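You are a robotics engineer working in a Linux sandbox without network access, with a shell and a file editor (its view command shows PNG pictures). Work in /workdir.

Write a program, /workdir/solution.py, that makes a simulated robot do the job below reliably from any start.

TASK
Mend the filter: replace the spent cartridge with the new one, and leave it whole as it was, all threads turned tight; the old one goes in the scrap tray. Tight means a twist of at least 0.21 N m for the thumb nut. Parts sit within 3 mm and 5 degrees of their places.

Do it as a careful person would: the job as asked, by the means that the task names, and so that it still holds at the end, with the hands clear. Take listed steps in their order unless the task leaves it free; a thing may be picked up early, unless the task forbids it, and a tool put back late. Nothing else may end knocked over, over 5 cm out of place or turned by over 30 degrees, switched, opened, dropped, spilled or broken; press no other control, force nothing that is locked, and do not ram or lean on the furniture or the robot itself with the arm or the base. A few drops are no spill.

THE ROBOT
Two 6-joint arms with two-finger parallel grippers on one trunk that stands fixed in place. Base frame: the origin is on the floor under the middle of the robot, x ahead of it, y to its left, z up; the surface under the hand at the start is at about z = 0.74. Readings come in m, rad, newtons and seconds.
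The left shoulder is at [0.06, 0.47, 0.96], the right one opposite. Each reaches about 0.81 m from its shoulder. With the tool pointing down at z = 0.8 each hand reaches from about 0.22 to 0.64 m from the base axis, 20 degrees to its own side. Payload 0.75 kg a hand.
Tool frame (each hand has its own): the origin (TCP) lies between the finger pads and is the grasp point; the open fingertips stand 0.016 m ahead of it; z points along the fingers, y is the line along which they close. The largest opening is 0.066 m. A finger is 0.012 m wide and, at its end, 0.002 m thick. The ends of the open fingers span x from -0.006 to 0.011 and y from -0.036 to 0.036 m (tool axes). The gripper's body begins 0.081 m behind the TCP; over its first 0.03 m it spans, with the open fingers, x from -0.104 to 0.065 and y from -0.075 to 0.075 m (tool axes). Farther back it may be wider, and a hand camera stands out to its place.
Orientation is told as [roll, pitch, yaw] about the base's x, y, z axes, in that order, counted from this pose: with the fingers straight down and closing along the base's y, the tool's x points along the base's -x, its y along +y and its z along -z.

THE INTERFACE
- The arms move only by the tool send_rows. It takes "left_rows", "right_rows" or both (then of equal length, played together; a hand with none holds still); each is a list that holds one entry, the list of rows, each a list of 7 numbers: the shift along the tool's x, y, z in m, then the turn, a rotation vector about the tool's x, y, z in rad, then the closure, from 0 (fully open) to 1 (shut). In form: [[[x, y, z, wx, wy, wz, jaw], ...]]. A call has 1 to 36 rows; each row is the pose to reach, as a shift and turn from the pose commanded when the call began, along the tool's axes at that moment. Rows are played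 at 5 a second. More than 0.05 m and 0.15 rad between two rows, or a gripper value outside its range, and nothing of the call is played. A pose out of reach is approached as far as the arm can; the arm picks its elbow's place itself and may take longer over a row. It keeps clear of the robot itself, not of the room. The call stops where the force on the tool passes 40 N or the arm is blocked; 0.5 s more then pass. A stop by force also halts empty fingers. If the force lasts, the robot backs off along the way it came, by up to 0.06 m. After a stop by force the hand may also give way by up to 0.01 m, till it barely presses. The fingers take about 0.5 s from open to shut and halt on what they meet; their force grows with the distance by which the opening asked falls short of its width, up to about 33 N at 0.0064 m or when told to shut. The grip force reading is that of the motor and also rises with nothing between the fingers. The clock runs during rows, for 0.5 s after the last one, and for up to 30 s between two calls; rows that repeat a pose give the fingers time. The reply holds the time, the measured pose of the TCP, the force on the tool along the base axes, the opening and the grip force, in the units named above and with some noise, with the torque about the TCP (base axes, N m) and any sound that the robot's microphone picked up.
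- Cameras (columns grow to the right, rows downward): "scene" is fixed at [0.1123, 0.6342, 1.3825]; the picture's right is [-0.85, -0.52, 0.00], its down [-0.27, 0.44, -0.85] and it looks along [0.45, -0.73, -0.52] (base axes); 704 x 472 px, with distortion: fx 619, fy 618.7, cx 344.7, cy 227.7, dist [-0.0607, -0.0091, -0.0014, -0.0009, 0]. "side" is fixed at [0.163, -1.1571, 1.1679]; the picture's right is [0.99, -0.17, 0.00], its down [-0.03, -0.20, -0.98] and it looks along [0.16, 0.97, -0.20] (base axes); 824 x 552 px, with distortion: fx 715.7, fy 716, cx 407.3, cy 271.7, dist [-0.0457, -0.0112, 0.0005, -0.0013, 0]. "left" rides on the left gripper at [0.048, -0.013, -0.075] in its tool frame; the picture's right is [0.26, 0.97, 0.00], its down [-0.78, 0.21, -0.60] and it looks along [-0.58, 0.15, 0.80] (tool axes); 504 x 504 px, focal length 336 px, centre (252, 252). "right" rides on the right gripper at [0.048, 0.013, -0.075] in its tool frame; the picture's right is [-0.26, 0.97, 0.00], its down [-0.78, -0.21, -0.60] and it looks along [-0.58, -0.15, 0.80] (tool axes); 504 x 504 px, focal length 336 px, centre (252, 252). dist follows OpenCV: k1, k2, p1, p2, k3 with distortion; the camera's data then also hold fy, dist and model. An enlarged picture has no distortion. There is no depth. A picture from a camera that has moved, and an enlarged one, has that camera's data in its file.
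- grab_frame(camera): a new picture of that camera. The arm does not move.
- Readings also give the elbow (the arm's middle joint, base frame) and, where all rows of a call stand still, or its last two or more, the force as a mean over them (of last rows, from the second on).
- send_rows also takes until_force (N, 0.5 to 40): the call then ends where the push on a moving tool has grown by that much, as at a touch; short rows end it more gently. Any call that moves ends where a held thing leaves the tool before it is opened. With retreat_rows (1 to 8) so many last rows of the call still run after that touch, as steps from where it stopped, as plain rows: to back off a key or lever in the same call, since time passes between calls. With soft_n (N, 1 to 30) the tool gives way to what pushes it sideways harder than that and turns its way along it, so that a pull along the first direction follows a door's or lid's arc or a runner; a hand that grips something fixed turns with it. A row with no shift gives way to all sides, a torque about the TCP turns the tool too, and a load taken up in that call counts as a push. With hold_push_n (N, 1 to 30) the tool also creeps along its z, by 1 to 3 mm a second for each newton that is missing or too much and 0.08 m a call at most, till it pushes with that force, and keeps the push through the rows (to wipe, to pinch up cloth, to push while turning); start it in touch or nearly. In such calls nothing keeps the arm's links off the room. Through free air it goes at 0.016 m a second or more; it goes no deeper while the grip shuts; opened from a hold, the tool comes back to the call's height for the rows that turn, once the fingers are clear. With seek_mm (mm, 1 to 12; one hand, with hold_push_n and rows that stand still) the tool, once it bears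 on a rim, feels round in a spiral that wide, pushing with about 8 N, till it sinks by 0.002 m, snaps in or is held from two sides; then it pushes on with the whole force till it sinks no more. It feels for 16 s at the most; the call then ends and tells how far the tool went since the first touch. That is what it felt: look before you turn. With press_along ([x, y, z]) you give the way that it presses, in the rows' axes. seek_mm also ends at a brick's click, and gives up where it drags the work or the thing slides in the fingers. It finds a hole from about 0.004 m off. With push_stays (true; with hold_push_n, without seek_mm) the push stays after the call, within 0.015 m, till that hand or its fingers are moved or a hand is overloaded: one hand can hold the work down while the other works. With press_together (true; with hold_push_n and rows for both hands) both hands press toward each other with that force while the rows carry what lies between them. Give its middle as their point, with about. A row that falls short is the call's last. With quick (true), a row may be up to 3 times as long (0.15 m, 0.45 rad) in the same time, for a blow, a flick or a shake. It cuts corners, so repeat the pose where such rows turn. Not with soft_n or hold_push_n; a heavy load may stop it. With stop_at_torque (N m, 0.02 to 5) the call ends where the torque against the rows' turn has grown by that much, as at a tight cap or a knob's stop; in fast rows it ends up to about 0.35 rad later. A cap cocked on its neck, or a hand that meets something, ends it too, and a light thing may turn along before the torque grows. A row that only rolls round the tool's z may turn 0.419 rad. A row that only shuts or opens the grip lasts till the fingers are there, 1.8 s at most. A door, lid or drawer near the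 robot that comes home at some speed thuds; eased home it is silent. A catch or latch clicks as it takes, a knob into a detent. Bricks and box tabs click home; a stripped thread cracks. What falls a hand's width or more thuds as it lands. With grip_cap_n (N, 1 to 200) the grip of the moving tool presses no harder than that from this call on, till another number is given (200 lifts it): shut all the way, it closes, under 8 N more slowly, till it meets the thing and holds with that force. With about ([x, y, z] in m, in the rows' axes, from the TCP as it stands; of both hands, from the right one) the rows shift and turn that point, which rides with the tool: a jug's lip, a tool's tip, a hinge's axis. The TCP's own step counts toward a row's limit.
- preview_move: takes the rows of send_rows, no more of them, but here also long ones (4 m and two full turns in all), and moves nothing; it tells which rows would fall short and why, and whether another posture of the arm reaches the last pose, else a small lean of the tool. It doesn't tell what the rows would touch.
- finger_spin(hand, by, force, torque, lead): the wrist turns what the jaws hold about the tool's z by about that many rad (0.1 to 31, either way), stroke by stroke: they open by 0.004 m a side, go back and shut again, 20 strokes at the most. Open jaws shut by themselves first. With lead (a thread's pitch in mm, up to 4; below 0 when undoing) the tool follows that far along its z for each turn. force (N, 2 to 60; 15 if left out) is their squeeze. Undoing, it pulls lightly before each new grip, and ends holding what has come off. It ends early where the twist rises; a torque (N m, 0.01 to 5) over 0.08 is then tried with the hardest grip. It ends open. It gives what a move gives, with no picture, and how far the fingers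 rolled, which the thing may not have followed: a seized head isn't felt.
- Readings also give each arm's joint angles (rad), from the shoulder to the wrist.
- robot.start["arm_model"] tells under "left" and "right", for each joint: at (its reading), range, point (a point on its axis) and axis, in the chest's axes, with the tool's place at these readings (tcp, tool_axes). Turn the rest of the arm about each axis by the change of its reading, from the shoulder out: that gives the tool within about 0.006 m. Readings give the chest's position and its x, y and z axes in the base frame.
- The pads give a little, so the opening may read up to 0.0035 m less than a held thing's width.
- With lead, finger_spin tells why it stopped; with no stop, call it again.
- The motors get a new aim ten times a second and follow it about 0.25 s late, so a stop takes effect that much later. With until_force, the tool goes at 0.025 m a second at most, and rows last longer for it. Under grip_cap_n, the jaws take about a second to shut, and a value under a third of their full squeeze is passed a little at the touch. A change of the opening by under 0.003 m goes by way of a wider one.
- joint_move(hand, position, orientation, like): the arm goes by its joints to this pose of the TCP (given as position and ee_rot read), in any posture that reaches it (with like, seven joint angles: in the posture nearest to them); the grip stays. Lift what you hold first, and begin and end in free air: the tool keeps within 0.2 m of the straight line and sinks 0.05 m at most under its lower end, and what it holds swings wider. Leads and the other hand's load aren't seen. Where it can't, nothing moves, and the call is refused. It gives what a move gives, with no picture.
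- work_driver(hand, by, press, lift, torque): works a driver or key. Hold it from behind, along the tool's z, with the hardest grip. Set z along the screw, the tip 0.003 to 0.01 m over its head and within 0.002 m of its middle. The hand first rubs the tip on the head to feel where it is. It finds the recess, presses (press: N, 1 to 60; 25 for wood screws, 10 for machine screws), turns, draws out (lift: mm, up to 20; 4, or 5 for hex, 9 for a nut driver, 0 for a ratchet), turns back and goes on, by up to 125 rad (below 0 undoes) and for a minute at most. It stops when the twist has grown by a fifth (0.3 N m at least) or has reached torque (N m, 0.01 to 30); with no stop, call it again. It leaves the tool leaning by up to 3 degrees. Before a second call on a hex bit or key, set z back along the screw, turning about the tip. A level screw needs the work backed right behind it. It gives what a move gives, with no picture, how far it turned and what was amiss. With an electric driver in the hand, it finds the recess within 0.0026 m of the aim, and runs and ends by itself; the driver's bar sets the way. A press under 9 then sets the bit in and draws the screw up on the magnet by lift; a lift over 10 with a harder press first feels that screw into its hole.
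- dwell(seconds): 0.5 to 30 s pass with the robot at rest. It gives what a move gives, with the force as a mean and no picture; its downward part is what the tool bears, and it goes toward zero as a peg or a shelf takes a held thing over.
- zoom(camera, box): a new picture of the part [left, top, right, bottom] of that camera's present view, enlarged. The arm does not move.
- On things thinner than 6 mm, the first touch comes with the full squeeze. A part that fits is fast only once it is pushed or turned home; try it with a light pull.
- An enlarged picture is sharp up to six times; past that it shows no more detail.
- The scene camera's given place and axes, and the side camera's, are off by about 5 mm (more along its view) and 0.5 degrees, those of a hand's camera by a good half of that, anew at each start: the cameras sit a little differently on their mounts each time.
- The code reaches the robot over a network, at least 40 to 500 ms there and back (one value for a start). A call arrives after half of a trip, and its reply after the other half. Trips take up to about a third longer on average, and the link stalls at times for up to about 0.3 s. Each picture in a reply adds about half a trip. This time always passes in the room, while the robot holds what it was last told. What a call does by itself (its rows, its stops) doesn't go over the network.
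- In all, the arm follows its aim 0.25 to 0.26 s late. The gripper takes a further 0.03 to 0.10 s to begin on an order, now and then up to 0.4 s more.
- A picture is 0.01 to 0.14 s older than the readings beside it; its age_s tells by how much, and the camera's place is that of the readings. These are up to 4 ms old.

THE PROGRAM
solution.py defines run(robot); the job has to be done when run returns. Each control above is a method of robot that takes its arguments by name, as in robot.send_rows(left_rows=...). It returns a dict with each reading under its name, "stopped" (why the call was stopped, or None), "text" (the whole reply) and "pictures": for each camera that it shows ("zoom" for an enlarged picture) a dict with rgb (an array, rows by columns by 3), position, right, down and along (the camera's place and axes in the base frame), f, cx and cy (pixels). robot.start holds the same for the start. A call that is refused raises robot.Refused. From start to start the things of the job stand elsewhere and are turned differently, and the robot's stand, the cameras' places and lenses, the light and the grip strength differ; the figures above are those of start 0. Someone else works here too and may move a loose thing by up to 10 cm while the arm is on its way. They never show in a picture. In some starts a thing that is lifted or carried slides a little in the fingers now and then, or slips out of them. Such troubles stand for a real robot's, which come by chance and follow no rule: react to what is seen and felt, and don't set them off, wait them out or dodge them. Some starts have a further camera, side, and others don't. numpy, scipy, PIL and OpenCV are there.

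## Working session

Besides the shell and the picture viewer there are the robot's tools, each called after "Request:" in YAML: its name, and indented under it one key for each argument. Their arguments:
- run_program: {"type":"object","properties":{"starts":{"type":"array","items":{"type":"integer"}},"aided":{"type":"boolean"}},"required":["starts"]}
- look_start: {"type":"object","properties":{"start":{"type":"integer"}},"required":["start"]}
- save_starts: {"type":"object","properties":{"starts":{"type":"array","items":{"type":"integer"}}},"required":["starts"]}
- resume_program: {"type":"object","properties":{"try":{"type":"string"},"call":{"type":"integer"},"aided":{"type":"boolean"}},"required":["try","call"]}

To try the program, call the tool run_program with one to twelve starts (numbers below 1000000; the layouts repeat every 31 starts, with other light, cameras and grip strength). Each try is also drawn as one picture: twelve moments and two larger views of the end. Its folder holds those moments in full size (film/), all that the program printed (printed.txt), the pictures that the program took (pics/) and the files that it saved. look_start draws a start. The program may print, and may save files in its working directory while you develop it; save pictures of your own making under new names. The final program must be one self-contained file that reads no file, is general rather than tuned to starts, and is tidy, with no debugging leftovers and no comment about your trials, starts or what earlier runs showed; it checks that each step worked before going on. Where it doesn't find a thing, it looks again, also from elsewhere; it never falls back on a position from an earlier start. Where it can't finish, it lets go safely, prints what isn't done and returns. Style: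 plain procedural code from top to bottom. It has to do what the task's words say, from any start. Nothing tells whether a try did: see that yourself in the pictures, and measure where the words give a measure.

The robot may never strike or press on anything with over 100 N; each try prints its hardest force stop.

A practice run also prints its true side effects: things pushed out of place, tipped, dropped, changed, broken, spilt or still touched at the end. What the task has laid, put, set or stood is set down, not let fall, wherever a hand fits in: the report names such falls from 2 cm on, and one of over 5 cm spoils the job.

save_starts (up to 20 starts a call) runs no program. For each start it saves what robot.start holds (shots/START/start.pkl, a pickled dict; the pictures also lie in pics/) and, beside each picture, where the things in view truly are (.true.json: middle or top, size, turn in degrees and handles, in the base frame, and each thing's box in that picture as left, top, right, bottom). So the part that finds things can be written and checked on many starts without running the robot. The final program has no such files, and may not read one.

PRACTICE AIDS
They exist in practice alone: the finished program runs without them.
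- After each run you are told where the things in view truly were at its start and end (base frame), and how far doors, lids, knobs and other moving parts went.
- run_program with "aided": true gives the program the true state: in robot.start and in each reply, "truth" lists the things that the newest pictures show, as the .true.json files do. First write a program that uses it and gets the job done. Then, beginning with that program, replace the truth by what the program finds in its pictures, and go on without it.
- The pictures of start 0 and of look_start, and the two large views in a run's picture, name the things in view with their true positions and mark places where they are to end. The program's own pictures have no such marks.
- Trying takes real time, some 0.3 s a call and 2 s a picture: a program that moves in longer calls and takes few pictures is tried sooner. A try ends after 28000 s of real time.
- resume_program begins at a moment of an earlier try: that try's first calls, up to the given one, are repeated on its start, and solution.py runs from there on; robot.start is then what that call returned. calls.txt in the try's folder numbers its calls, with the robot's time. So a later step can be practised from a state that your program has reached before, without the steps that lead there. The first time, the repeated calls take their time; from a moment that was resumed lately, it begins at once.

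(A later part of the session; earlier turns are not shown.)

```bash
cd /workdir; wc -l src/*.py; cat src/a_head.py src/b_arm.py
```

```text
   84 src/a_head.py
  218 src/b_arm.py
  211 src/c_see.py
  181 src/d_shapes.py
  252 src/e_look.py
  295 src/f_hand.py
  189 src/g_job.py
   23 src/y_ck.py
   21 src/z_dbg.py
 1474 total
"""Replace the cartridge of the water filter.

The nut and the bell are taken off and stood on the table, the spent cartridge is set in the
scrap tray, and the new cartridge, the bell and the nut go on in that order. The arms' readings
are corrected by fitting the outline of the filter in the hand cameras, which also show how a
part sits in the fingers. Lengths are in metres, angles in radians.
"""
import cv2
import numpy as np
from scipy.spatial.transform import Rotation
import pickle  #D

HANDS = ('left', 'right')
OTHER = {'left': 'right', 'right': 'left'}
TABLE = 0.74
UP = np.array([0.0, 0.0, 1.0])
DOWN = np.diag([-1.0, 1.0, -1.0])
NAMES = {'base': 'filter', 'nut': 'thumb nut', 'bell': 'filter bell', 'spent': 'spent cartridge',
         'new': 'new cartridge', 'tray': 'scrap tray'}


class Unfinished(Exception):
    """The job cannot be carried further."""


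class Mishap(Exception):
    """A step went wrong in a way that another try may mend."""


# ---------------------------------------------------------------- poses

def turn(vector):
    return Rotation.from_rotvec(vector).as_matrix()


def turn_vector(matrix):
    return Rotation.from_matrix(matrix).as_rotvec()


def pose(position, rotation=np.eye(3)):
    T = np.eye(4)
    T[:3, :3], T[:3, 3] = rotation, position
    return T


def inverse(T):
    return pose(-T[:3, :3].T @ T[:3, 3], T[:3, :3].T)


def apply(T, points):
    return points @ T[:3, :3].T + T[:3, 3]


def nudge(x):
    return pose(x[:3], turn(x[3:]))


def between(A, B):
    """The shift and turn that lead from pose A to pose B, in A's axes."""
    D = inverse(A) @ B
    return np.r_[D[:3, 3], turn_vector(D[:3, :3])]


def shifted(T, shift):
    return pose(T[:3, 3] + shift, T[:3, :3])


def at_height(T, z):
    return shifted(T, UP * (z - T[2, 3]))


def lean(T):
    return np.arccos(np.clip(T[2, 2], -1, 1))


def gap(a, b):
    return np.hypot(a[0] - b[0], a[1] - b[1])


def nearest_rotation(columns):
    U, _, V = np.linalg.svd(np.array(columns).T)
    return U @ V


# ---------------------------------------------------------------- arms

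JOINTS = [0, 1, 3, 4, 5, 6]
FRICTION = np.array([3.0, 14.0, 7.0, 3.0, 4.0, 3.0]) * 1e-3    # half the dead band of each joint
GIVE = np.array([0.0, 36.0, 24.0, 15.0, 15.0, 0.0]) * 1e-3      # each joint's sag per metre of lever
OPENING = 0.066
REACH = 0.598       # from shoulder to wrist
PLATFORM = 0.268    # a hand comes down to the table only this far ahead of the robot's platform
SAFE_HEIGHT = TABLE + 0.2


def make_arm(start, hand):
    model, chest = start['arm_model'][hand], np.array(start['chest position'])
    axes = np.array(model['axis'])[JOINTS]
    return {'at': np.array(model['at'])[JOINTS], 'range': np.array(model['range'])[JOINTS],
            'points': np.array(model['point'])[JOINTS] + chest,
            'axes': axes / np.linalg.norm(axes, axis=1, keepdims=True),
            'tool': pose(np.array(model['tcp']) + chest, nearest_rotation(model['tool_axes'])),
            'spin': np.sign(axes[5] @ model['tool_axes'][2]),
            'error': np.zeros(9), 'mount': np.eye(4), 'jaw': 0.0, 'holds': None, 'astray': True}


def forward(arm, q):
    """The tool's pose and the Jacobian at joint angles q."""
    T, axes, points = np.eye(4), [], []
    for axis, point, angle in zip(arm['axes'], arm['points'], q - arm['at']):
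        axes.append(T[:3, :3] @ axis)
        points.append(apply(T, point))
        R = cv2.Rodrigues(axis * angle)[0]
        T = T @ pose(point - R @ point, R)
    T = T @ arm['tool']
    return T, np.vstack([np.cross(axes, T[:3, 3] - np.array(points)).T, np.array(axes).T])


def miss(goal, T):
    return np.r_[goal[:3, 3] - T[:3, 3], turn_vector(goal[:3, :3] @ T[:3, :3].T)]


def backward(arm, goal, q):
    """Joint angles near q for a pose; the forearm is kept from rolling where the wrist is straight."""
    weight = np.r_[1, 1, 1, 0.1, 0.1, 0.1]
    keep = np.diag([0, 0, 0, 1e-4, 0, 0])
    q = q.copy()
    for _ in range(40):
        T, J = forward(arm, q)
        J = J * weight[:, None]
        step = np.linalg.solve(J.T @ J + keep + 1e-6 * np.eye(6),
                               J.T @ (miss(goal, T) * weight) - keep @ q)
        q += step * min(1.0, 0.3 / (np.abs(step).max() + 1e-12))
        q[2] = max(q[2], 0.25)
        if np.abs(step).max() < 1e-5:
            break
    return q


def true_pose(arm, q=None, error=None):
    q = arm['q'] if q is None else q
    error = arm['error'] if error is None else error
    return shifted(forward(arm, q + error[:6])[0], error[6:])


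def joints_for(arm, goal, q):
    offsets, shift = arm['error'][:6], arm['error'][6:]
    return backward(arm, shifted(goal, -shift), q + offsets) - offsets


def note(S, reply):
    """Keeps the readings of a reply; the joint angles are sharpened with the finer tool pose."""
    for hand in HANDS:
        arm = S[hand]
        q = np.array(reply[hand + '_joint angles'])[JOINTS]
        read = pose(reply[hand + '_position'],
                    Rotation.from_euler('xyz', reply[hand + '_ee_rot']).as_matrix() @ DOWN)
        T, J = forward(arm, q)
        weight = np.r_[4, 4, 4, 1, 1, 1]
        J = J * weight[:, None]
        arm['q'] = q + np.linalg.solve(J.T @ J + np.eye(6), J.T @ (miss(read, T) * weight))
        arm['read'] = read
        arm['width'], arm['squeeze'] = reply[hand + '_gripper_width'], reply[hand + '_finger_force']
        arm['wrench'] = np.r_[reply.get(hand + '_mean force', reply[hand + '_force']),
                              reply[hand + '_torque']]
        if arm['holds']:
            S['at'][arm['holds']] = true_pose(arm) @ arm['grip']
    S['reply'] = reply  #D
    return reply


def sag(arm, q):
    return -GIVE * forward(arm, q)[1][2]


def heading(arm, position):
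    away = position[..., :2] - arm['points'][1, :2]
    return np.arctan2(away[..., 1], away[..., 0])


def tool_pose(arm, position, tilt):
    """The tool at a position, pointing down and leaning away from its shoulder by tilt."""
    return pose(position, turn(UP * heading(arm, position)) @ turn([0, -tilt, 0]) @ DOWN)


def stretch(arm, T):
    """How far the wrist is from the shoulder with the tool at T."""
    return np.linalg.norm(T[:3, 3] - 0.2 * T[:3, 2] - arm['error'][6:] - arm['points'][1])


def least_tilt(arm, position):
    """The least tilt with which the arm reaches a position with some ease."""
    return next((tilt for tilt in np.arange(0, 1.3, 0.01)
                 if stretch(arm, tool_pose(arm, position, tilt)) < REACH - 0.012), 1.3)


def within_reach(arm, T, pivot):
    """The pose T, leant about a pivot by as little as brings it within reach."""
    sideways = turn(UP * heading(arm, T[:3, 3]))[:, 1]
    for extra in np.arange(0, 1.0, 0.004):
        leant = pose(pivot, turn(-extra * sideways)) @ pose(-pivot) @ T
        if stretch(arm, leant) < REACH:
            break
    return leant


def swing(S, hand, T):
    """Goes to a pose by the joints. After that the commanded pose is known."""
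    arm = S[hand]
    angles = Rotation.from_matrix(T[:3, :3] @ DOWN).as_euler('xyz')
    aim = backward(arm, T, arm['q'])
    note(S, S['robot'].joint_move(hand=hand, position=T[:3, 3].tolist(), orientation=angles.tolist(),
                                  like=np.insert(aim, 2, 0.0).tolist()))
    arm.update(command=T, aim=aim, astray=False)


def send(S, hand, rows, **options):
    """Sends rows and keeps track of the commanded pose. Returns the reason for a stop, or None."""
    arm = S[hand]
    reply = note(S, S['robot'].send_rows(**{hand + '_rows': [np.array(rows).tolist()]}, **options))
    stopped = reply['stopped'] or ('a pose was out of reach' if 'out of reach' in reply['text'] else None)
    if stopped:
        print('STOP', reply['text'].splitlines()[-3:], reply['time'])  #D
        arm.update(command=forward(arm, arm['q'] - sag(arm, arm['q']))[0], astray=True)
    else:
        arm['command'] = arm['command'] @ nudge(np.array(rows[-1][:6]))
    arm['aim'] = backward(arm, arm['command'], arm['q'])
    LOG.append(dict(kind='move', hand=hand, q=arm['q'], aim=arm['aim'], w=arm['wrench'], t=reply['time'], stopped=stopped, squeeze=arm['squeeze'], holds=arm['holds'], tcp=true_pose(arm), call=S['robot'].calls, width=arm['width'], text=reply['text'] if stopped or 'heard' in reply else ''))  #D
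    if 'heard' in reply: print('SOUND', reply['heard'], reply['time'])  #D
    return stopped


def follow(S, hand, path):
    """Takes the joints along a path, leading each by its friction, and leaves them at rest."""
    arm = S[hand]
    path = np.array([arm['q']] + path)
    leads = np.clip(np.diff(path, axis=0) / 4e-4, -1, 1) * FRICTION
    aims = [q - sag(arm, q) + lead for q, lead in zip(path, [leads[0], *leads])]
    poses, last = [], arm['command']
    for q in aims + [aims[-1], aims[-1], aims[-1] - leads[-1]]:
        step = between(last, forward(arm, q)[0])
        count = int(max(np.linalg.norm(step[:3]) / 0.047, np.linalg.norm(step[3:]) / 0.14)) + 1
        poses += [last @ nudge(step * k / count) for k in range(1, count + 1)]
        last = poses[-1]
    for first in range(0, len(poses), 36):
        stopped = send(S, hand, [[*between(arm['command'], T), arm['jaw']] for T in poses[first:first + 36]])
        if stopped:
            raise Mishap(stopped)


def move(S, hand, *goals, pace=0.03):
    """Moves the true tool in straight lines through the goals, by at most pace a row."""
    arm = S[hand]
    T, q, path = true_pose(arm), arm['q'], []
    for goal in goals:
        step = between(T, goal)
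        count = int(max(np.linalg.norm(step[:3]) / pace, np.linalg.norm(step[3:]) / 0.11)) + 1
        for k in range(1, count + 1):
            waypoint = T @ nudge(step * k / count)
            q = joints_for(arm, within_reach(arm, waypoint, waypoint[:3, 3]), q)
            path.append(q)
        T = goal
    follow(S, hand, path)


def settle(S, hand, goal, within=0.0015, tries=3):
    """Repeats a move until the readings agree with the goal; its height may be twice as far off."""
    for _ in range(tries):
        if np.linalg.norm((goal - true_pose(S[hand]))[:3, 3] * [1, 1, 0.5]) < within:
            break
        move(S, hand, goal, pace=0.012)


def travel(S, hand, goal):
    """Takes a hand to a pose by a way that leads over everything on the table."""
    arm = S[hand]
    here = true_pose(arm)
    height = SAFE_HEIGHT + (SHAPES[arm['holds']]['pad'] if arm['holds'] else 0)
    ways = [at_height(T, height) for T in (here, goal) if T[2, 3] < height]
    if arm['astray'] or abs(arm['aim'][5]) > 1.0:
        move(S, hand, at_height(here, max(here[2, 3], height)))
        above = arm['read'][:3, 3] + 0.02 * UP
        swing(S, hand, tool_pose(arm, above, least_tilt(arm, above) + 0.1))
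        ways = [at_height(goal, max(goal[2, 3], height))]
    elif gap(here[:3, 3], goal[:3, 3]) < 0.03:
        ways = []
    move(S, hand, *ways, goal)


def set_jaw(S, hand, opening):
    S[hand]['jaw'] = 1 - opening / OPENING
    send(S, hand, [[0, 0, 0, 0, 0, 0, S[hand]['jaw']]] * 3)


def roll_to(S, hand, angle, step=0.41, **options):
    """Rolls the wrist to an angle; greater is clockwise from behind. Returns the reason for a stop."""
    arm = S[hand]
    way = angle - arm['spin'] * arm['aim'][5]
    angles = np.linspace(0, way, int(abs(way) / step) + 2)[1:]
    return send(S, hand, [[0, 0, 0, 0, 0, a, arm['jaw']] for a in angles], **options)
```

```bash
cd /workdir; cat src/c_see.py src/d_shapes.py
```

```text
# ---------------------------------------------------------------- outlines in pictures

# What falls across an edge, from the inside of a thing to its outside, as weights on R, G, B.
CHANNELS = {'blue': (-1, 0, 1), 'plate': (1.3, -2.2, 0.9), 'dark': (-0.33, -0.33, -0.33),
            'black': (0, -0.3, -0.7), 'any': (0, 0, 0)}


def project(picture, points):
    """Pixels of points given in the camera's frame."""
    depth = np.maximum(points[..., 2], 1e-3)
    x, y = points[..., 0] / depth, points[..., 1] / depth
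    if picture.get('dist') is not None:
        k1, k2, p1, p2, k3 = picture['dist']
        s = np.minimum(x * x + y * y, 1.0)
        g = 1 + s * (k1 + s * (k2 + s * k3))
        x, y = (x * g + 2 * p1 * x * y + p2 * (s + 2 * x * x),
                y * g + p1 * (s + 2 * y * y) + 2 * p2 * x * y)
    return np.stack([picture['f'] * x + picture['cx'] - 0.5,
                     picture.get('fy', picture['f']) * y + picture['cy'] - 0.5], -1)


def camera_pose(picture):
    return pose(picture['position'],
                nearest_rotation([picture['right'], picture['down'], picture['along']]))


def prepare(picture):
    """Adds the smoothed image, scaled to a standard brightness, and the camera's pose."""
    image = cv2.GaussianBlur(picture['rgb'].astype(np.float32), (0, 0), 0.8)
    image *= 190 / max(np.percentile(image[::4, ::4, 1], 85), 60)
    return dict(picture, image=image, pose=camera_pose(picture),
                masked=np.zeros(image.shape[:2], np.uint8))


def outline(edges, eye, spacing):
    """Points of a thing's edges as seen from eye: place, tangent, way out, channel, edge number."""
    parts = []
    for number, (kind, channel, *size) in enumerate(edges):
        if kind == 'line':
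            a, b, out = map(np.array, size[:3])
            count = max(3, int(np.linalg.norm(b - a) / spacing))
            points = a + np.outer((np.arange(count) + 0.5) / count, b - a)
            if (eye - a) @ out > 0:
                points = points - UP * size[3]
            along = np.tile((b - a) / np.linalg.norm(b - a), (count, 1))
            out = np.tile(out, (count, 1))
        elif kind == 'sides':
            radius, low, high = size
            if np.hypot(*eye[:2]) < 1.3 * radius:
                continue
            count = max(3, int((high - low) / spacing))
            half = np.arccos(radius / np.hypot(*eye[:2]))
            angle = np.repeat(np.arctan2(eye[1], eye[0]) + np.array([-half, half]), count)
            out = np.c_[np.cos(angle), np.sin(angle), 0 * angle]
            heights = low + (high - low) * (np.arange(count) + 0.5) / count
            points = radius * out + np.outer(np.tile(heights, 2), UP)
            along = np.tile(UP, (2 * count, 1))
        else:
            radius, height, chamfer = (*size, 0.0)[:3]
            angle = np.linspace(0, 2 * np.pi, max(16, int(2 * np.pi * radius / spacing)), False)
            out = np.c_[np.cos(angle), np.sin(angle), 0 * angle]
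            if kind != 'ring':
                out = out[(out @ eye > radius) == (kind == 'near')]
            points, along = radius * out + UP * height, np.cross(UP, out)
            points += chamfer * (UP - out) * (eye[2] - height < radius - out @ eye)[:, None]
        parts.append((points, along, out, np.tile(CHANNELS[channel], (len(points), 1)),
                      np.full(len(points), number)))
    return [np.concatenate(column) for column in zip(*parts)]


def hidden(points, eye, solids):
    """Which points lie behind one of the upright cylinders (radius, low, high)."""
    ray = eye - points
    a = (ray[:, :2] ** 2).sum(1) + 1e-12
    b = (points[:, :2] * ray[:, :2]).sum(1)
    rise = np.where(np.abs(ray[:, 2]) < 1e-9, 1e-9, ray[:, 2])
    result = np.zeros(len(points), bool)
    for radius, low, high in solids:
        root = np.sqrt(np.maximum(b * b - a * ((points[:, :2] ** 2).sum(1) - radius ** 2), 0))
        ends = np.sort([(low - points[:, 2]) / rise, (high - points[:, 2]) / rise], axis=0)
        enter = np.maximum(np.maximum((-b - root) / a, ends[0]), 0)
        leave = np.minimum(np.minimum((-b + root) / a, ends[1]), 1)
        result |= (leave - enter) * np.linalg.norm(ray, axis=1) > 0.002
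    return result


def visible_edges(picture, T, shape, covers, spacing):
    """The edge points in sight of a thing at T: place, pixel, normal in the picture, channel."""
    seen = inverse(picture['pose']) @ T
    eye = inverse(seen)[:3, 3]
    points, along, out, channel, number = outline(shape['edges'], eye, spacing)
    good = (apply(seen, points)[:, 2] > 0.02) & ~hidden(points, eye, shape['solids'])
    for other, solids in covers:
        into = inverse(other) @ T
        good &= ~hidden(apply(into, points), apply(into, eye), solids)
    pixel = project(picture, apply(seen, points))
    along = project(picture, apply(seen, points + 1e-4 * along)) - pixel
    out = project(picture, apply(seen, points + 1e-4 * out)) - pixel
    normal = np.c_[along[:, 1], -along[:, 0]] / (np.linalg.norm(along, axis=1)[:, None] + 1e-12)
    normal[(normal * out).sum(1) < 0] *= -1
    good &= (pixel > 3).all(1) & (pixel < np.array(picture['masked'].shape[::-1]) - 4).all(1)
    good[good] = picture['masked'][pixel[good, 1].astype(int), pixel[good, 0].astype(int)] == 0
    return points[good], pixel[good], normal[good], channel[good], number[good]


def sample(image, pixels):
    return cv2.remap(image, pixels[..., 0].astype(np.float32), pixels[..., 1].astype(np.float32),
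                     cv2.INTER_LINEAR, borderMode=cv2.BORDER_REPLICATE)


def contrast(drop, channel):
    """How well the colour drops (points, places, 3) agree with each point's channel."""
    strength = np.einsum('npc,nc->np', drop, channel)
    free = ~channel.any(1)
    strength[free] = np.linalg.norm(drop[free], axis=2) / 1.7
    return np.maximum(strength, 0)


def profiles(picture, pixel, normal, channel, reach):
    """Edge strength at every half pixel up to reach on both sides of each point."""
    places = np.arange(-reach - 1, reach + 1.01, 0.5)
    colour = sample(picture['image'], pixel[:, None] + normal[:, None] * places[None, :, None])
    return contrast(colour[:, :-4] - colour[:, 4:], channel)


def nearest_peaks(strength, reach, width):
    """For each profile the offset of its most likely edge, and how clear that edge is."""
    places = np.arange(strength.shape[1]) * 0.5 - reach
    peak = np.zeros(strength.shape, bool)
    middle = strength[:, 1:-1]
    peak[:, 1:-1] = (middle >= strength[:, :-2]) & (middle > strength[:, 2:]) & (middle > 4)
    score = peak * strength / (strength + 25) * np.exp(-0.5 * (places / width) ** 2)
    rows, k = np.arange(len(strength)), np.clip(score.argmax(1), 1, strength.shape[1] - 2)
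    a, b, c = strength[rows, k - 1], strength[rows, k], strength[rows, k + 1]
    fine = np.clip(0.5 * (a - c) / np.minimum(a - 2 * b + c, -1e-6), -1, 1)
    return places[k] + 0.5 * fine, peak[rows, k] * b / (b + 10)


def edge_motion(picture, T, points, normal):
    """How far each edge point moves along its normal for each nudge of the thing."""
    seen = inverse(picture['pose']) @ T
    pixel = project(picture, apply(seen, points))
    return np.stack([((project(picture, apply(seen @ nudge(e), points)) - pixel) * normal).sum(1)
                     for e in 1e-5 * np.eye(6)], 1) / 1e-5


def pivoted(shifts, turns, pivot):
    """The spread of a round thing that may shift, and turn about the point at pivot on its axis."""
    spread = np.diag([*shifts, *turns, 1e-4])
    spread[:2, 3:5] = pivot * np.array([[0, -turns[1]], [turns[0], 0]])
    return spread


def search(picture, T, shape, covers, spread, rng):
    """A rough pose near T, by drawing ever narrower clouds of poses and scoring their edges."""
    points, pixel, normal, channel, _ = visible_edges(picture, T, shape, covers, shape['spacing'] * 2)
    if len(points) < 8:
        return T
    motion = edge_motion(picture, T, points, normal) @ spread
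    wander = np.median(np.linalg.norm(motion, axis=1))
    reach = int(np.clip(4 * wander, 8, 90))
    strength = profiles(picture, pixel, normal, channel, reach)
    strength = (strength / (strength + 20)).astype(np.float32)
    mean, cloud = np.zeros(6), np.eye(6)
    for level in range(7):
        blur = max(0.8, 0.3 * wander * 0.65 ** level)
        soft = cv2.GaussianBlur(strength, (int(blur * 8) | 1, 1), 2 * blur) * np.sqrt(blur)
        draws = rng.multivariate_normal(mean, cloud, 1200)
        draws[0] = mean
        column = np.clip(((draws @ motion.T + reach) * 2 + 0.5).astype(int), 0, soft.shape[1] - 1)
        score = soft[np.arange(len(soft)), column].sum(1) - 0.3 * (draws ** 2).sum(1)
        best = draws[np.argsort(-score)[:30]]
        mean, cloud = best[:10].mean(0), 1.3 * np.cov(best.T) + 1e-5 * np.eye(6)
    return T @ nudge(spread @ mean)


def refine(picture, T, shape, covers, prior, spread):
    """Draws the outline onto the nearest edges. Returns the pose, its match and its points."""
    stiffness = np.linalg.inv(spread @ spread.T)
    for width in (3, 2, 1.5, 1, 1, 1):
        points, pixel, normal, channel, _ = visible_edges(picture, T, shape, covers, shape['spacing'])
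        if len(points) < 15:
            return T, 0.0, 0
        reach = int(3 * width) + 1
        off, weight = nearest_peaks(profiles(picture, pixel, normal, channel, reach), reach, 1.5 * width)
        weight = weight / (1 + (off / (1.3 * width)) ** 2) ** 2
        J = edge_motion(picture, T, points, normal)
        T = T @ nudge(np.linalg.solve(J.T @ (J * weight[:, None]) / 2 + stiffness,
                                      J.T @ (weight * off) / 2 - stiffness @ between(prior, T)))
    return T, weight.mean(), len(points)


def fit(picture, prior, shape, spread, covers=(), tries=3):
    """The pose of a thing expected at prior, with its match (0 to 1) and number of edge points.

    spread is the square root of the prior's covariance, in the thing's own axes.
    """
    rng = np.random.default_rng(0)
    stiffness = np.linalg.inv(spread @ spread.T)
    results = [refine(picture, prior, shape, covers, prior, spread)]
    for _ in range(tries):
        rough = search(picture, prior, shape, covers, spread, rng)
        rough = search(picture, rough, shape, covers, 0.3 * spread, rng)
        results.append(refine(picture, rough, shape, covers, prior, spread))
    merit = [match * count - 0.5 * between(prior, T) @ stiffness @ between(prior, T)
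             for T, match, count in results]
    best = results[int(np.argmax(merit))]
    picture.setdefault('marks', []).append(visible_edges(picture, best[0], shape, covers, shape['spacing'] * 1.5)[1])  #D
    return best


# ---------------------------------------------------------------- the things

def ring(radius, height, count=10):
    angle = np.arange(count) * 2 * np.pi / count
    return np.c_[radius * np.cos(angle), radius * np.sin(angle), np.full(count, height)]


def column(low, high):
    return np.outer(np.linspace(low, high, 5), UP)


def plate_edges():
    edges = []
    for s in (-1, 1):
        edges += [('line', 'plate', (s * 0.052, -0.091, 0.0034), (s * 0.052, 0.091, 0.0034), (s, 0, 0), 0.0034),
                  ('line', 'plate', (-0.052, s * 0.091, 0.0034), (0.052, s * 0.091, 0.0034), (0, s, 0), 0.0034)]
    return edges


# Each thing stands on its origin. Edges are what the outline fit looks for, solids what hides
# other edges, and patches the colours by which the thing is first found on the table.
CARTRIDGE = {
    'edges': [('ring', 'any', 0.023, 0.094), ('near', 'any', 0.023, 0.087), ('ring', 'dark', 0.0086, 0.094),
              ('sides', 'any', 0.023, 0.002, 0.092), ('near', 'any', 0.023, 0.0)],
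    'solids': [(0.023, 0.0, 0.094)], 'rings': [(0.023, 0.007), (0.023, 0.087), (0.0086, 0.0), (0.0086, 0.094)],
    'spacing': 0.0015, 'radius': 0.023, 'height': 0.094, 'pad': 0.072, 'shut': 0.041, 'tilts': (-0.45, 1.15)}
SHAPES = {
    'base': {
        'edges': plate_edges() + [('near', 'blue', 0.037, 0.004), ('sides', 'blue', 0.037, 0.006, 0.036),
                                  ('far', 'blue', 0.037, 0.038)],
        'solids': [(0.037, 0.004, 0.038), (0.004, 0.038, 0.151)], 'spacing': 0.0025, 'radius': 0.037,
        'patches': [('blue', ring(0.023, 0.134)), ('blue', ring(0.035, 0.03)), ('dark', ring(0.008, 0.155)),
                    ('not table', ring(0.047, 0.004)), ('table', ring(0.125, 0.0, 16))]},
    'new': dict(CARTRIDGE, colours=('pale', 'pale'),
                patches=[('white', ring(0.016, 0.094)), ('not table', column(0.02, 0.07)),
                         ('table', ring(0.04, 0.0, 16)), ('table', ring(0.034, 0.094, 16))]),
    'spent': dict(CARTRIDGE, colours=('brown', 'brown'),
                  patches=[('brown', ring(0.016, 0.094)), ('brown', column(0.02, 0.07))]),
    'bell': {
        'edges': [('near', 'blue', 0.029, 0.097), ('near', 'any', 0.029, 0.102), ('ring', 'any', 0.0048, 0.104),
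                  ('far', 'blue', 0.029, 0.102, 0.002), ('sides', 'any', 0.029, 0.01, 0.1)],
        'solids': [(0.029, 0.0, 0.102)], 'rings': [(0.029, 0.097), (0.0048, 0.104)], 'colours': ('bluish', 'blue'),
        'spacing': 0.002, 'radius': 0.029, 'height': 0.104, 'pad': 0.086, 'shut': 0.053, 'tilts': (-0.45, 1.15),
        'patches': [('blue', ring(0.014, 0.104)), ('blue', ring(0.024, 0.104)), ('table', ring(0.04, 0.104, 16))]},
    'nut': {
        'edges': [('far', 'black', 0.0161, 0.021), ('sides', 'black', 0.0161, 0.007, 0.021),
                  ('near', 'black', 0.0161, 0.007), ('ring', 'any', 0.0043, 0.021)],
        'solids': [(0.0161, 0.007, 0.021), (0.008, 0.0, 0.007)], 'rings': [(0.0043, 0.0), (0.0043, 0.021)],
        'spacing': 0.0012, 'radius': 0.016, 'height': 0.021, 'pad': 0.014, 'shut': 0.0225, 'tilts': (-0.6, 0.8),
        'patches': [('black', ring(0.01, 0.018)), ('black', ring(0.01, 0.01)), ('not black', ring(0.026, 0.014, 16))]},
    'tray': {
        'solids': [], 'radius': 0.09,
        'patches': [('ruddy', ring(0.025, 0.01)), ('ruddy', ring(0.057, 0.02, 16)), ('table', ring(0.1, 0.02, 24))]},
}
SEAT = {'spent': 0.030, 'new': 0.030, 'bell': 0.030, 'nut': 0.134}
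ROD_TIP = 0.151

# One finger of the open hand in the tool's frame: outer edge, tip, inner edge; and a hull round it.
FINGER = np.array([[12.36, 43.71, -4.0], [8.2, 35.32, 16.03], [7.07, 33.12, 16.3],
                   [-1.49, 32.98, 16.1], [-9.66, 35.21, -7.0]]) * 1e-3
FINGER_HULL = np.array([[9, 35, 17], [8, 32, 17], [-3, 32, 17], [-26, 38, -50], [-26, 80, -50],
                        [24, 62, -45]]) * 1e-3


def finger_shape():
    edges = []
    for side in (1, -1):
        p = FINGER * [1, side, 1]
        edges += [('line', 'dark', p[0], p[1], (1, 0, 0), 0), ('line', 'dark', p[2], p[3], (0, -side, 1), 0),
                  ('line', 'dark', p[3], p[4], (-1, -side, 0), 0)]
    return {'edges': edges, 'solids': [], 'spacing': 0.0006}


def assembled(parts):
    """The base with parts on it, given as heights by name, as one shape."""
    shape = dict(SHAPES['base'])
    for name, z in parts.items():
        edges = [(kind, channel, radius, size[0] + z, *(h + z * (kind == 'sides') for h in size[1:]))
                 for kind, channel, radius, *size in SHAPES[name]['edges'] if radius > 0.01]
        shape['edges'] = shape['edges'] + (edges if name != 'spent' or 'bell' not in parts else [])
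        shape['solids'] = shape['solids'] + [(r, low + z, high + z) for r, low, high in SHAPES[name]['solids']]
    if not parts:
        shape['edges'] = shape['edges'] + [('sides', 'any', 0.004, 0.046, 0.149)]
    return shape


def all_round(name):
    """A part's shape with the edges that may show whichever way up it is."""
    shape = SHAPES[name]
    rims = [(radius, z) for radius, *ends in shape['solids'] for z in ends] + shape['rings']
    return dict(shape, edges=[('sides', 'any', *solid) for solid in shape['solids']]
                + [('ring', 'any', *rim) for rim in rims])


def shape_seen(picture, name, T):
    """The shape by which a part at T is best followed in a picture."""
    eye = apply(inverse(T), picture['pose'][:3, 3])
    return SHAPES[name] if eye[2] > SHAPES[name]['height'] + 0.02 else all_round(name)


def middle(name, T):
    return apply(T, UP * SHAPES[name]['height'] / 2)


def lowest(name, T):
    """The height of the lowest point of a part at T."""
    return T[2, 3] + min(z * T[2, 2] - radius * np.sin(lean(T))
                         for radius, *ends in SHAPES[name]['solids'] for z in ends)


def resting(name, place, angle, yaw=0.0):
    """The pose of a part that rests on a place, with its top leant by angle toward yaw."""
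    T = pose(np.zeros(3), turn(UP * yaw) @ turn([0, angle, 0]))
    return shifted(T, place - np.r_[middle(name, T)[:2], lowest(name, T)])


def lying_patches(name, yaw):
    """The colours on and round a long part that lies with its top toward yaw."""
    radius, height, (body, top) = (SHAPES[name][key] for key in ('radius', 'height', 'colours'))
    core, aside = column(0.1 * height, 0.9 * height), np.array([0, radius + 0.012, 0])
    around = np.vstack([core + aside, core - aside, -0.03 * UP, (height + 0.03) * UP])
    T = resting(name, np.zeros(3), np.pi / 2, yaw)
    return [(body, apply(T, core)), (top, apply(T, ring(radius / 2, height - 0.002, 4))),
            ('not ' + body, apply(T, around))]


# ---------------------------------------------------------------- finding things on the table

GRID_STEP = 0.005
GRID = np.stack(np.meshgrid(np.arange(0.12, 0.76, GRID_STEP), np.arange(-0.6, 0.6, GRID_STEP), [TABLE],
                            indexing='ij'), -1)[:, :, 0]


def distances(place):
    return np.linalg.norm(GRID[..., :2] - place[:2], axis=2)


def colour_maps(picture):
    """For each colour of the job how much each pixel looks like it, from 0 to 1."""
    def above(value, limit, soft):
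        return np.clip(0.5 + (value - limit) / soft, 0, 1)

    R, G, B = picture['image'].transpose(2, 0, 1)
    total = R + G + B + 30
    table = above((2 * G - R - B) / total, 0.04, 0.03) * above(total, 200, 80)
    red = above((R - G) / total, 0.12, 0.06) * above((B - G) / total, -0.05, 0.04)
    brown = above((R - B) / total, 0.12, 0.06) * above((G - B) / total, 0.05, 0.04)
    dark, bluish = above(-total, -230, 100), above((B - R) / total, 0.08, 0.06)
    grey = (1 - table) * (1 - bluish) * (1 - np.maximum(red, brown))
    maps = {'table': table, 'dark': dark, 'white': (1 - table) * above(total, 520, 120), 'bluish': bluish,
            'blue': above((B - R) / total, 0.15, 0.1), 'brown': brown, 'ruddy': np.maximum(red, brown),
            'pale': grey * (1 - dark), 'black': grey * above(-total, -330, 100)}
    return {**maps, **{'not ' + colour: 1 - share for colour, share in maps.items()}}


def on_grid(picture, colours, offset, unseen):
    """The colour map's value at each table cell shifted by offset."""
    seen = apply(inverse(picture['pose']), GRID + offset)
    pixel = project(picture, seen).astype(np.float32)
    pixel[(seen[..., 2] < 0.03) | (np.hypot(seen[..., 0], seen[..., 1]) > 1.2 * seen[..., 2])] = -10
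    colours = np.where(picture['masked'] > 0, unseen, colours).astype(np.float32)
    return cv2.remap(colours, pixel[..., 0], pixel[..., 1], cv2.INTER_LINEAR,
                     borderMode=cv2.BORDER_CONSTANT, borderValue=unseen)


def candidates(picture, patches, allowed=True, count=3, apart=0.035):
    """The places on the table whose colours best suit some patches, each with its score."""
    maps = colour_maps(picture)
    shares = [np.mean([on_grid(picture, maps[colour], point, 0.3) for point in points], 0)
              for colour, points in patches]
    score = np.prod(shares, 0) ** (1 / len(shares)) * allowed
    places = []
    for _ in range(count):
        best = np.unravel_index(score.argmax(), score.shape)
        near = distances(GRID[best]) < apart
        if score[best] > 0.5:
            places.append((GRID[near & (score > score[best] - 0.02)].mean(0), score[best]))
        score = score * ~near
    return places
```

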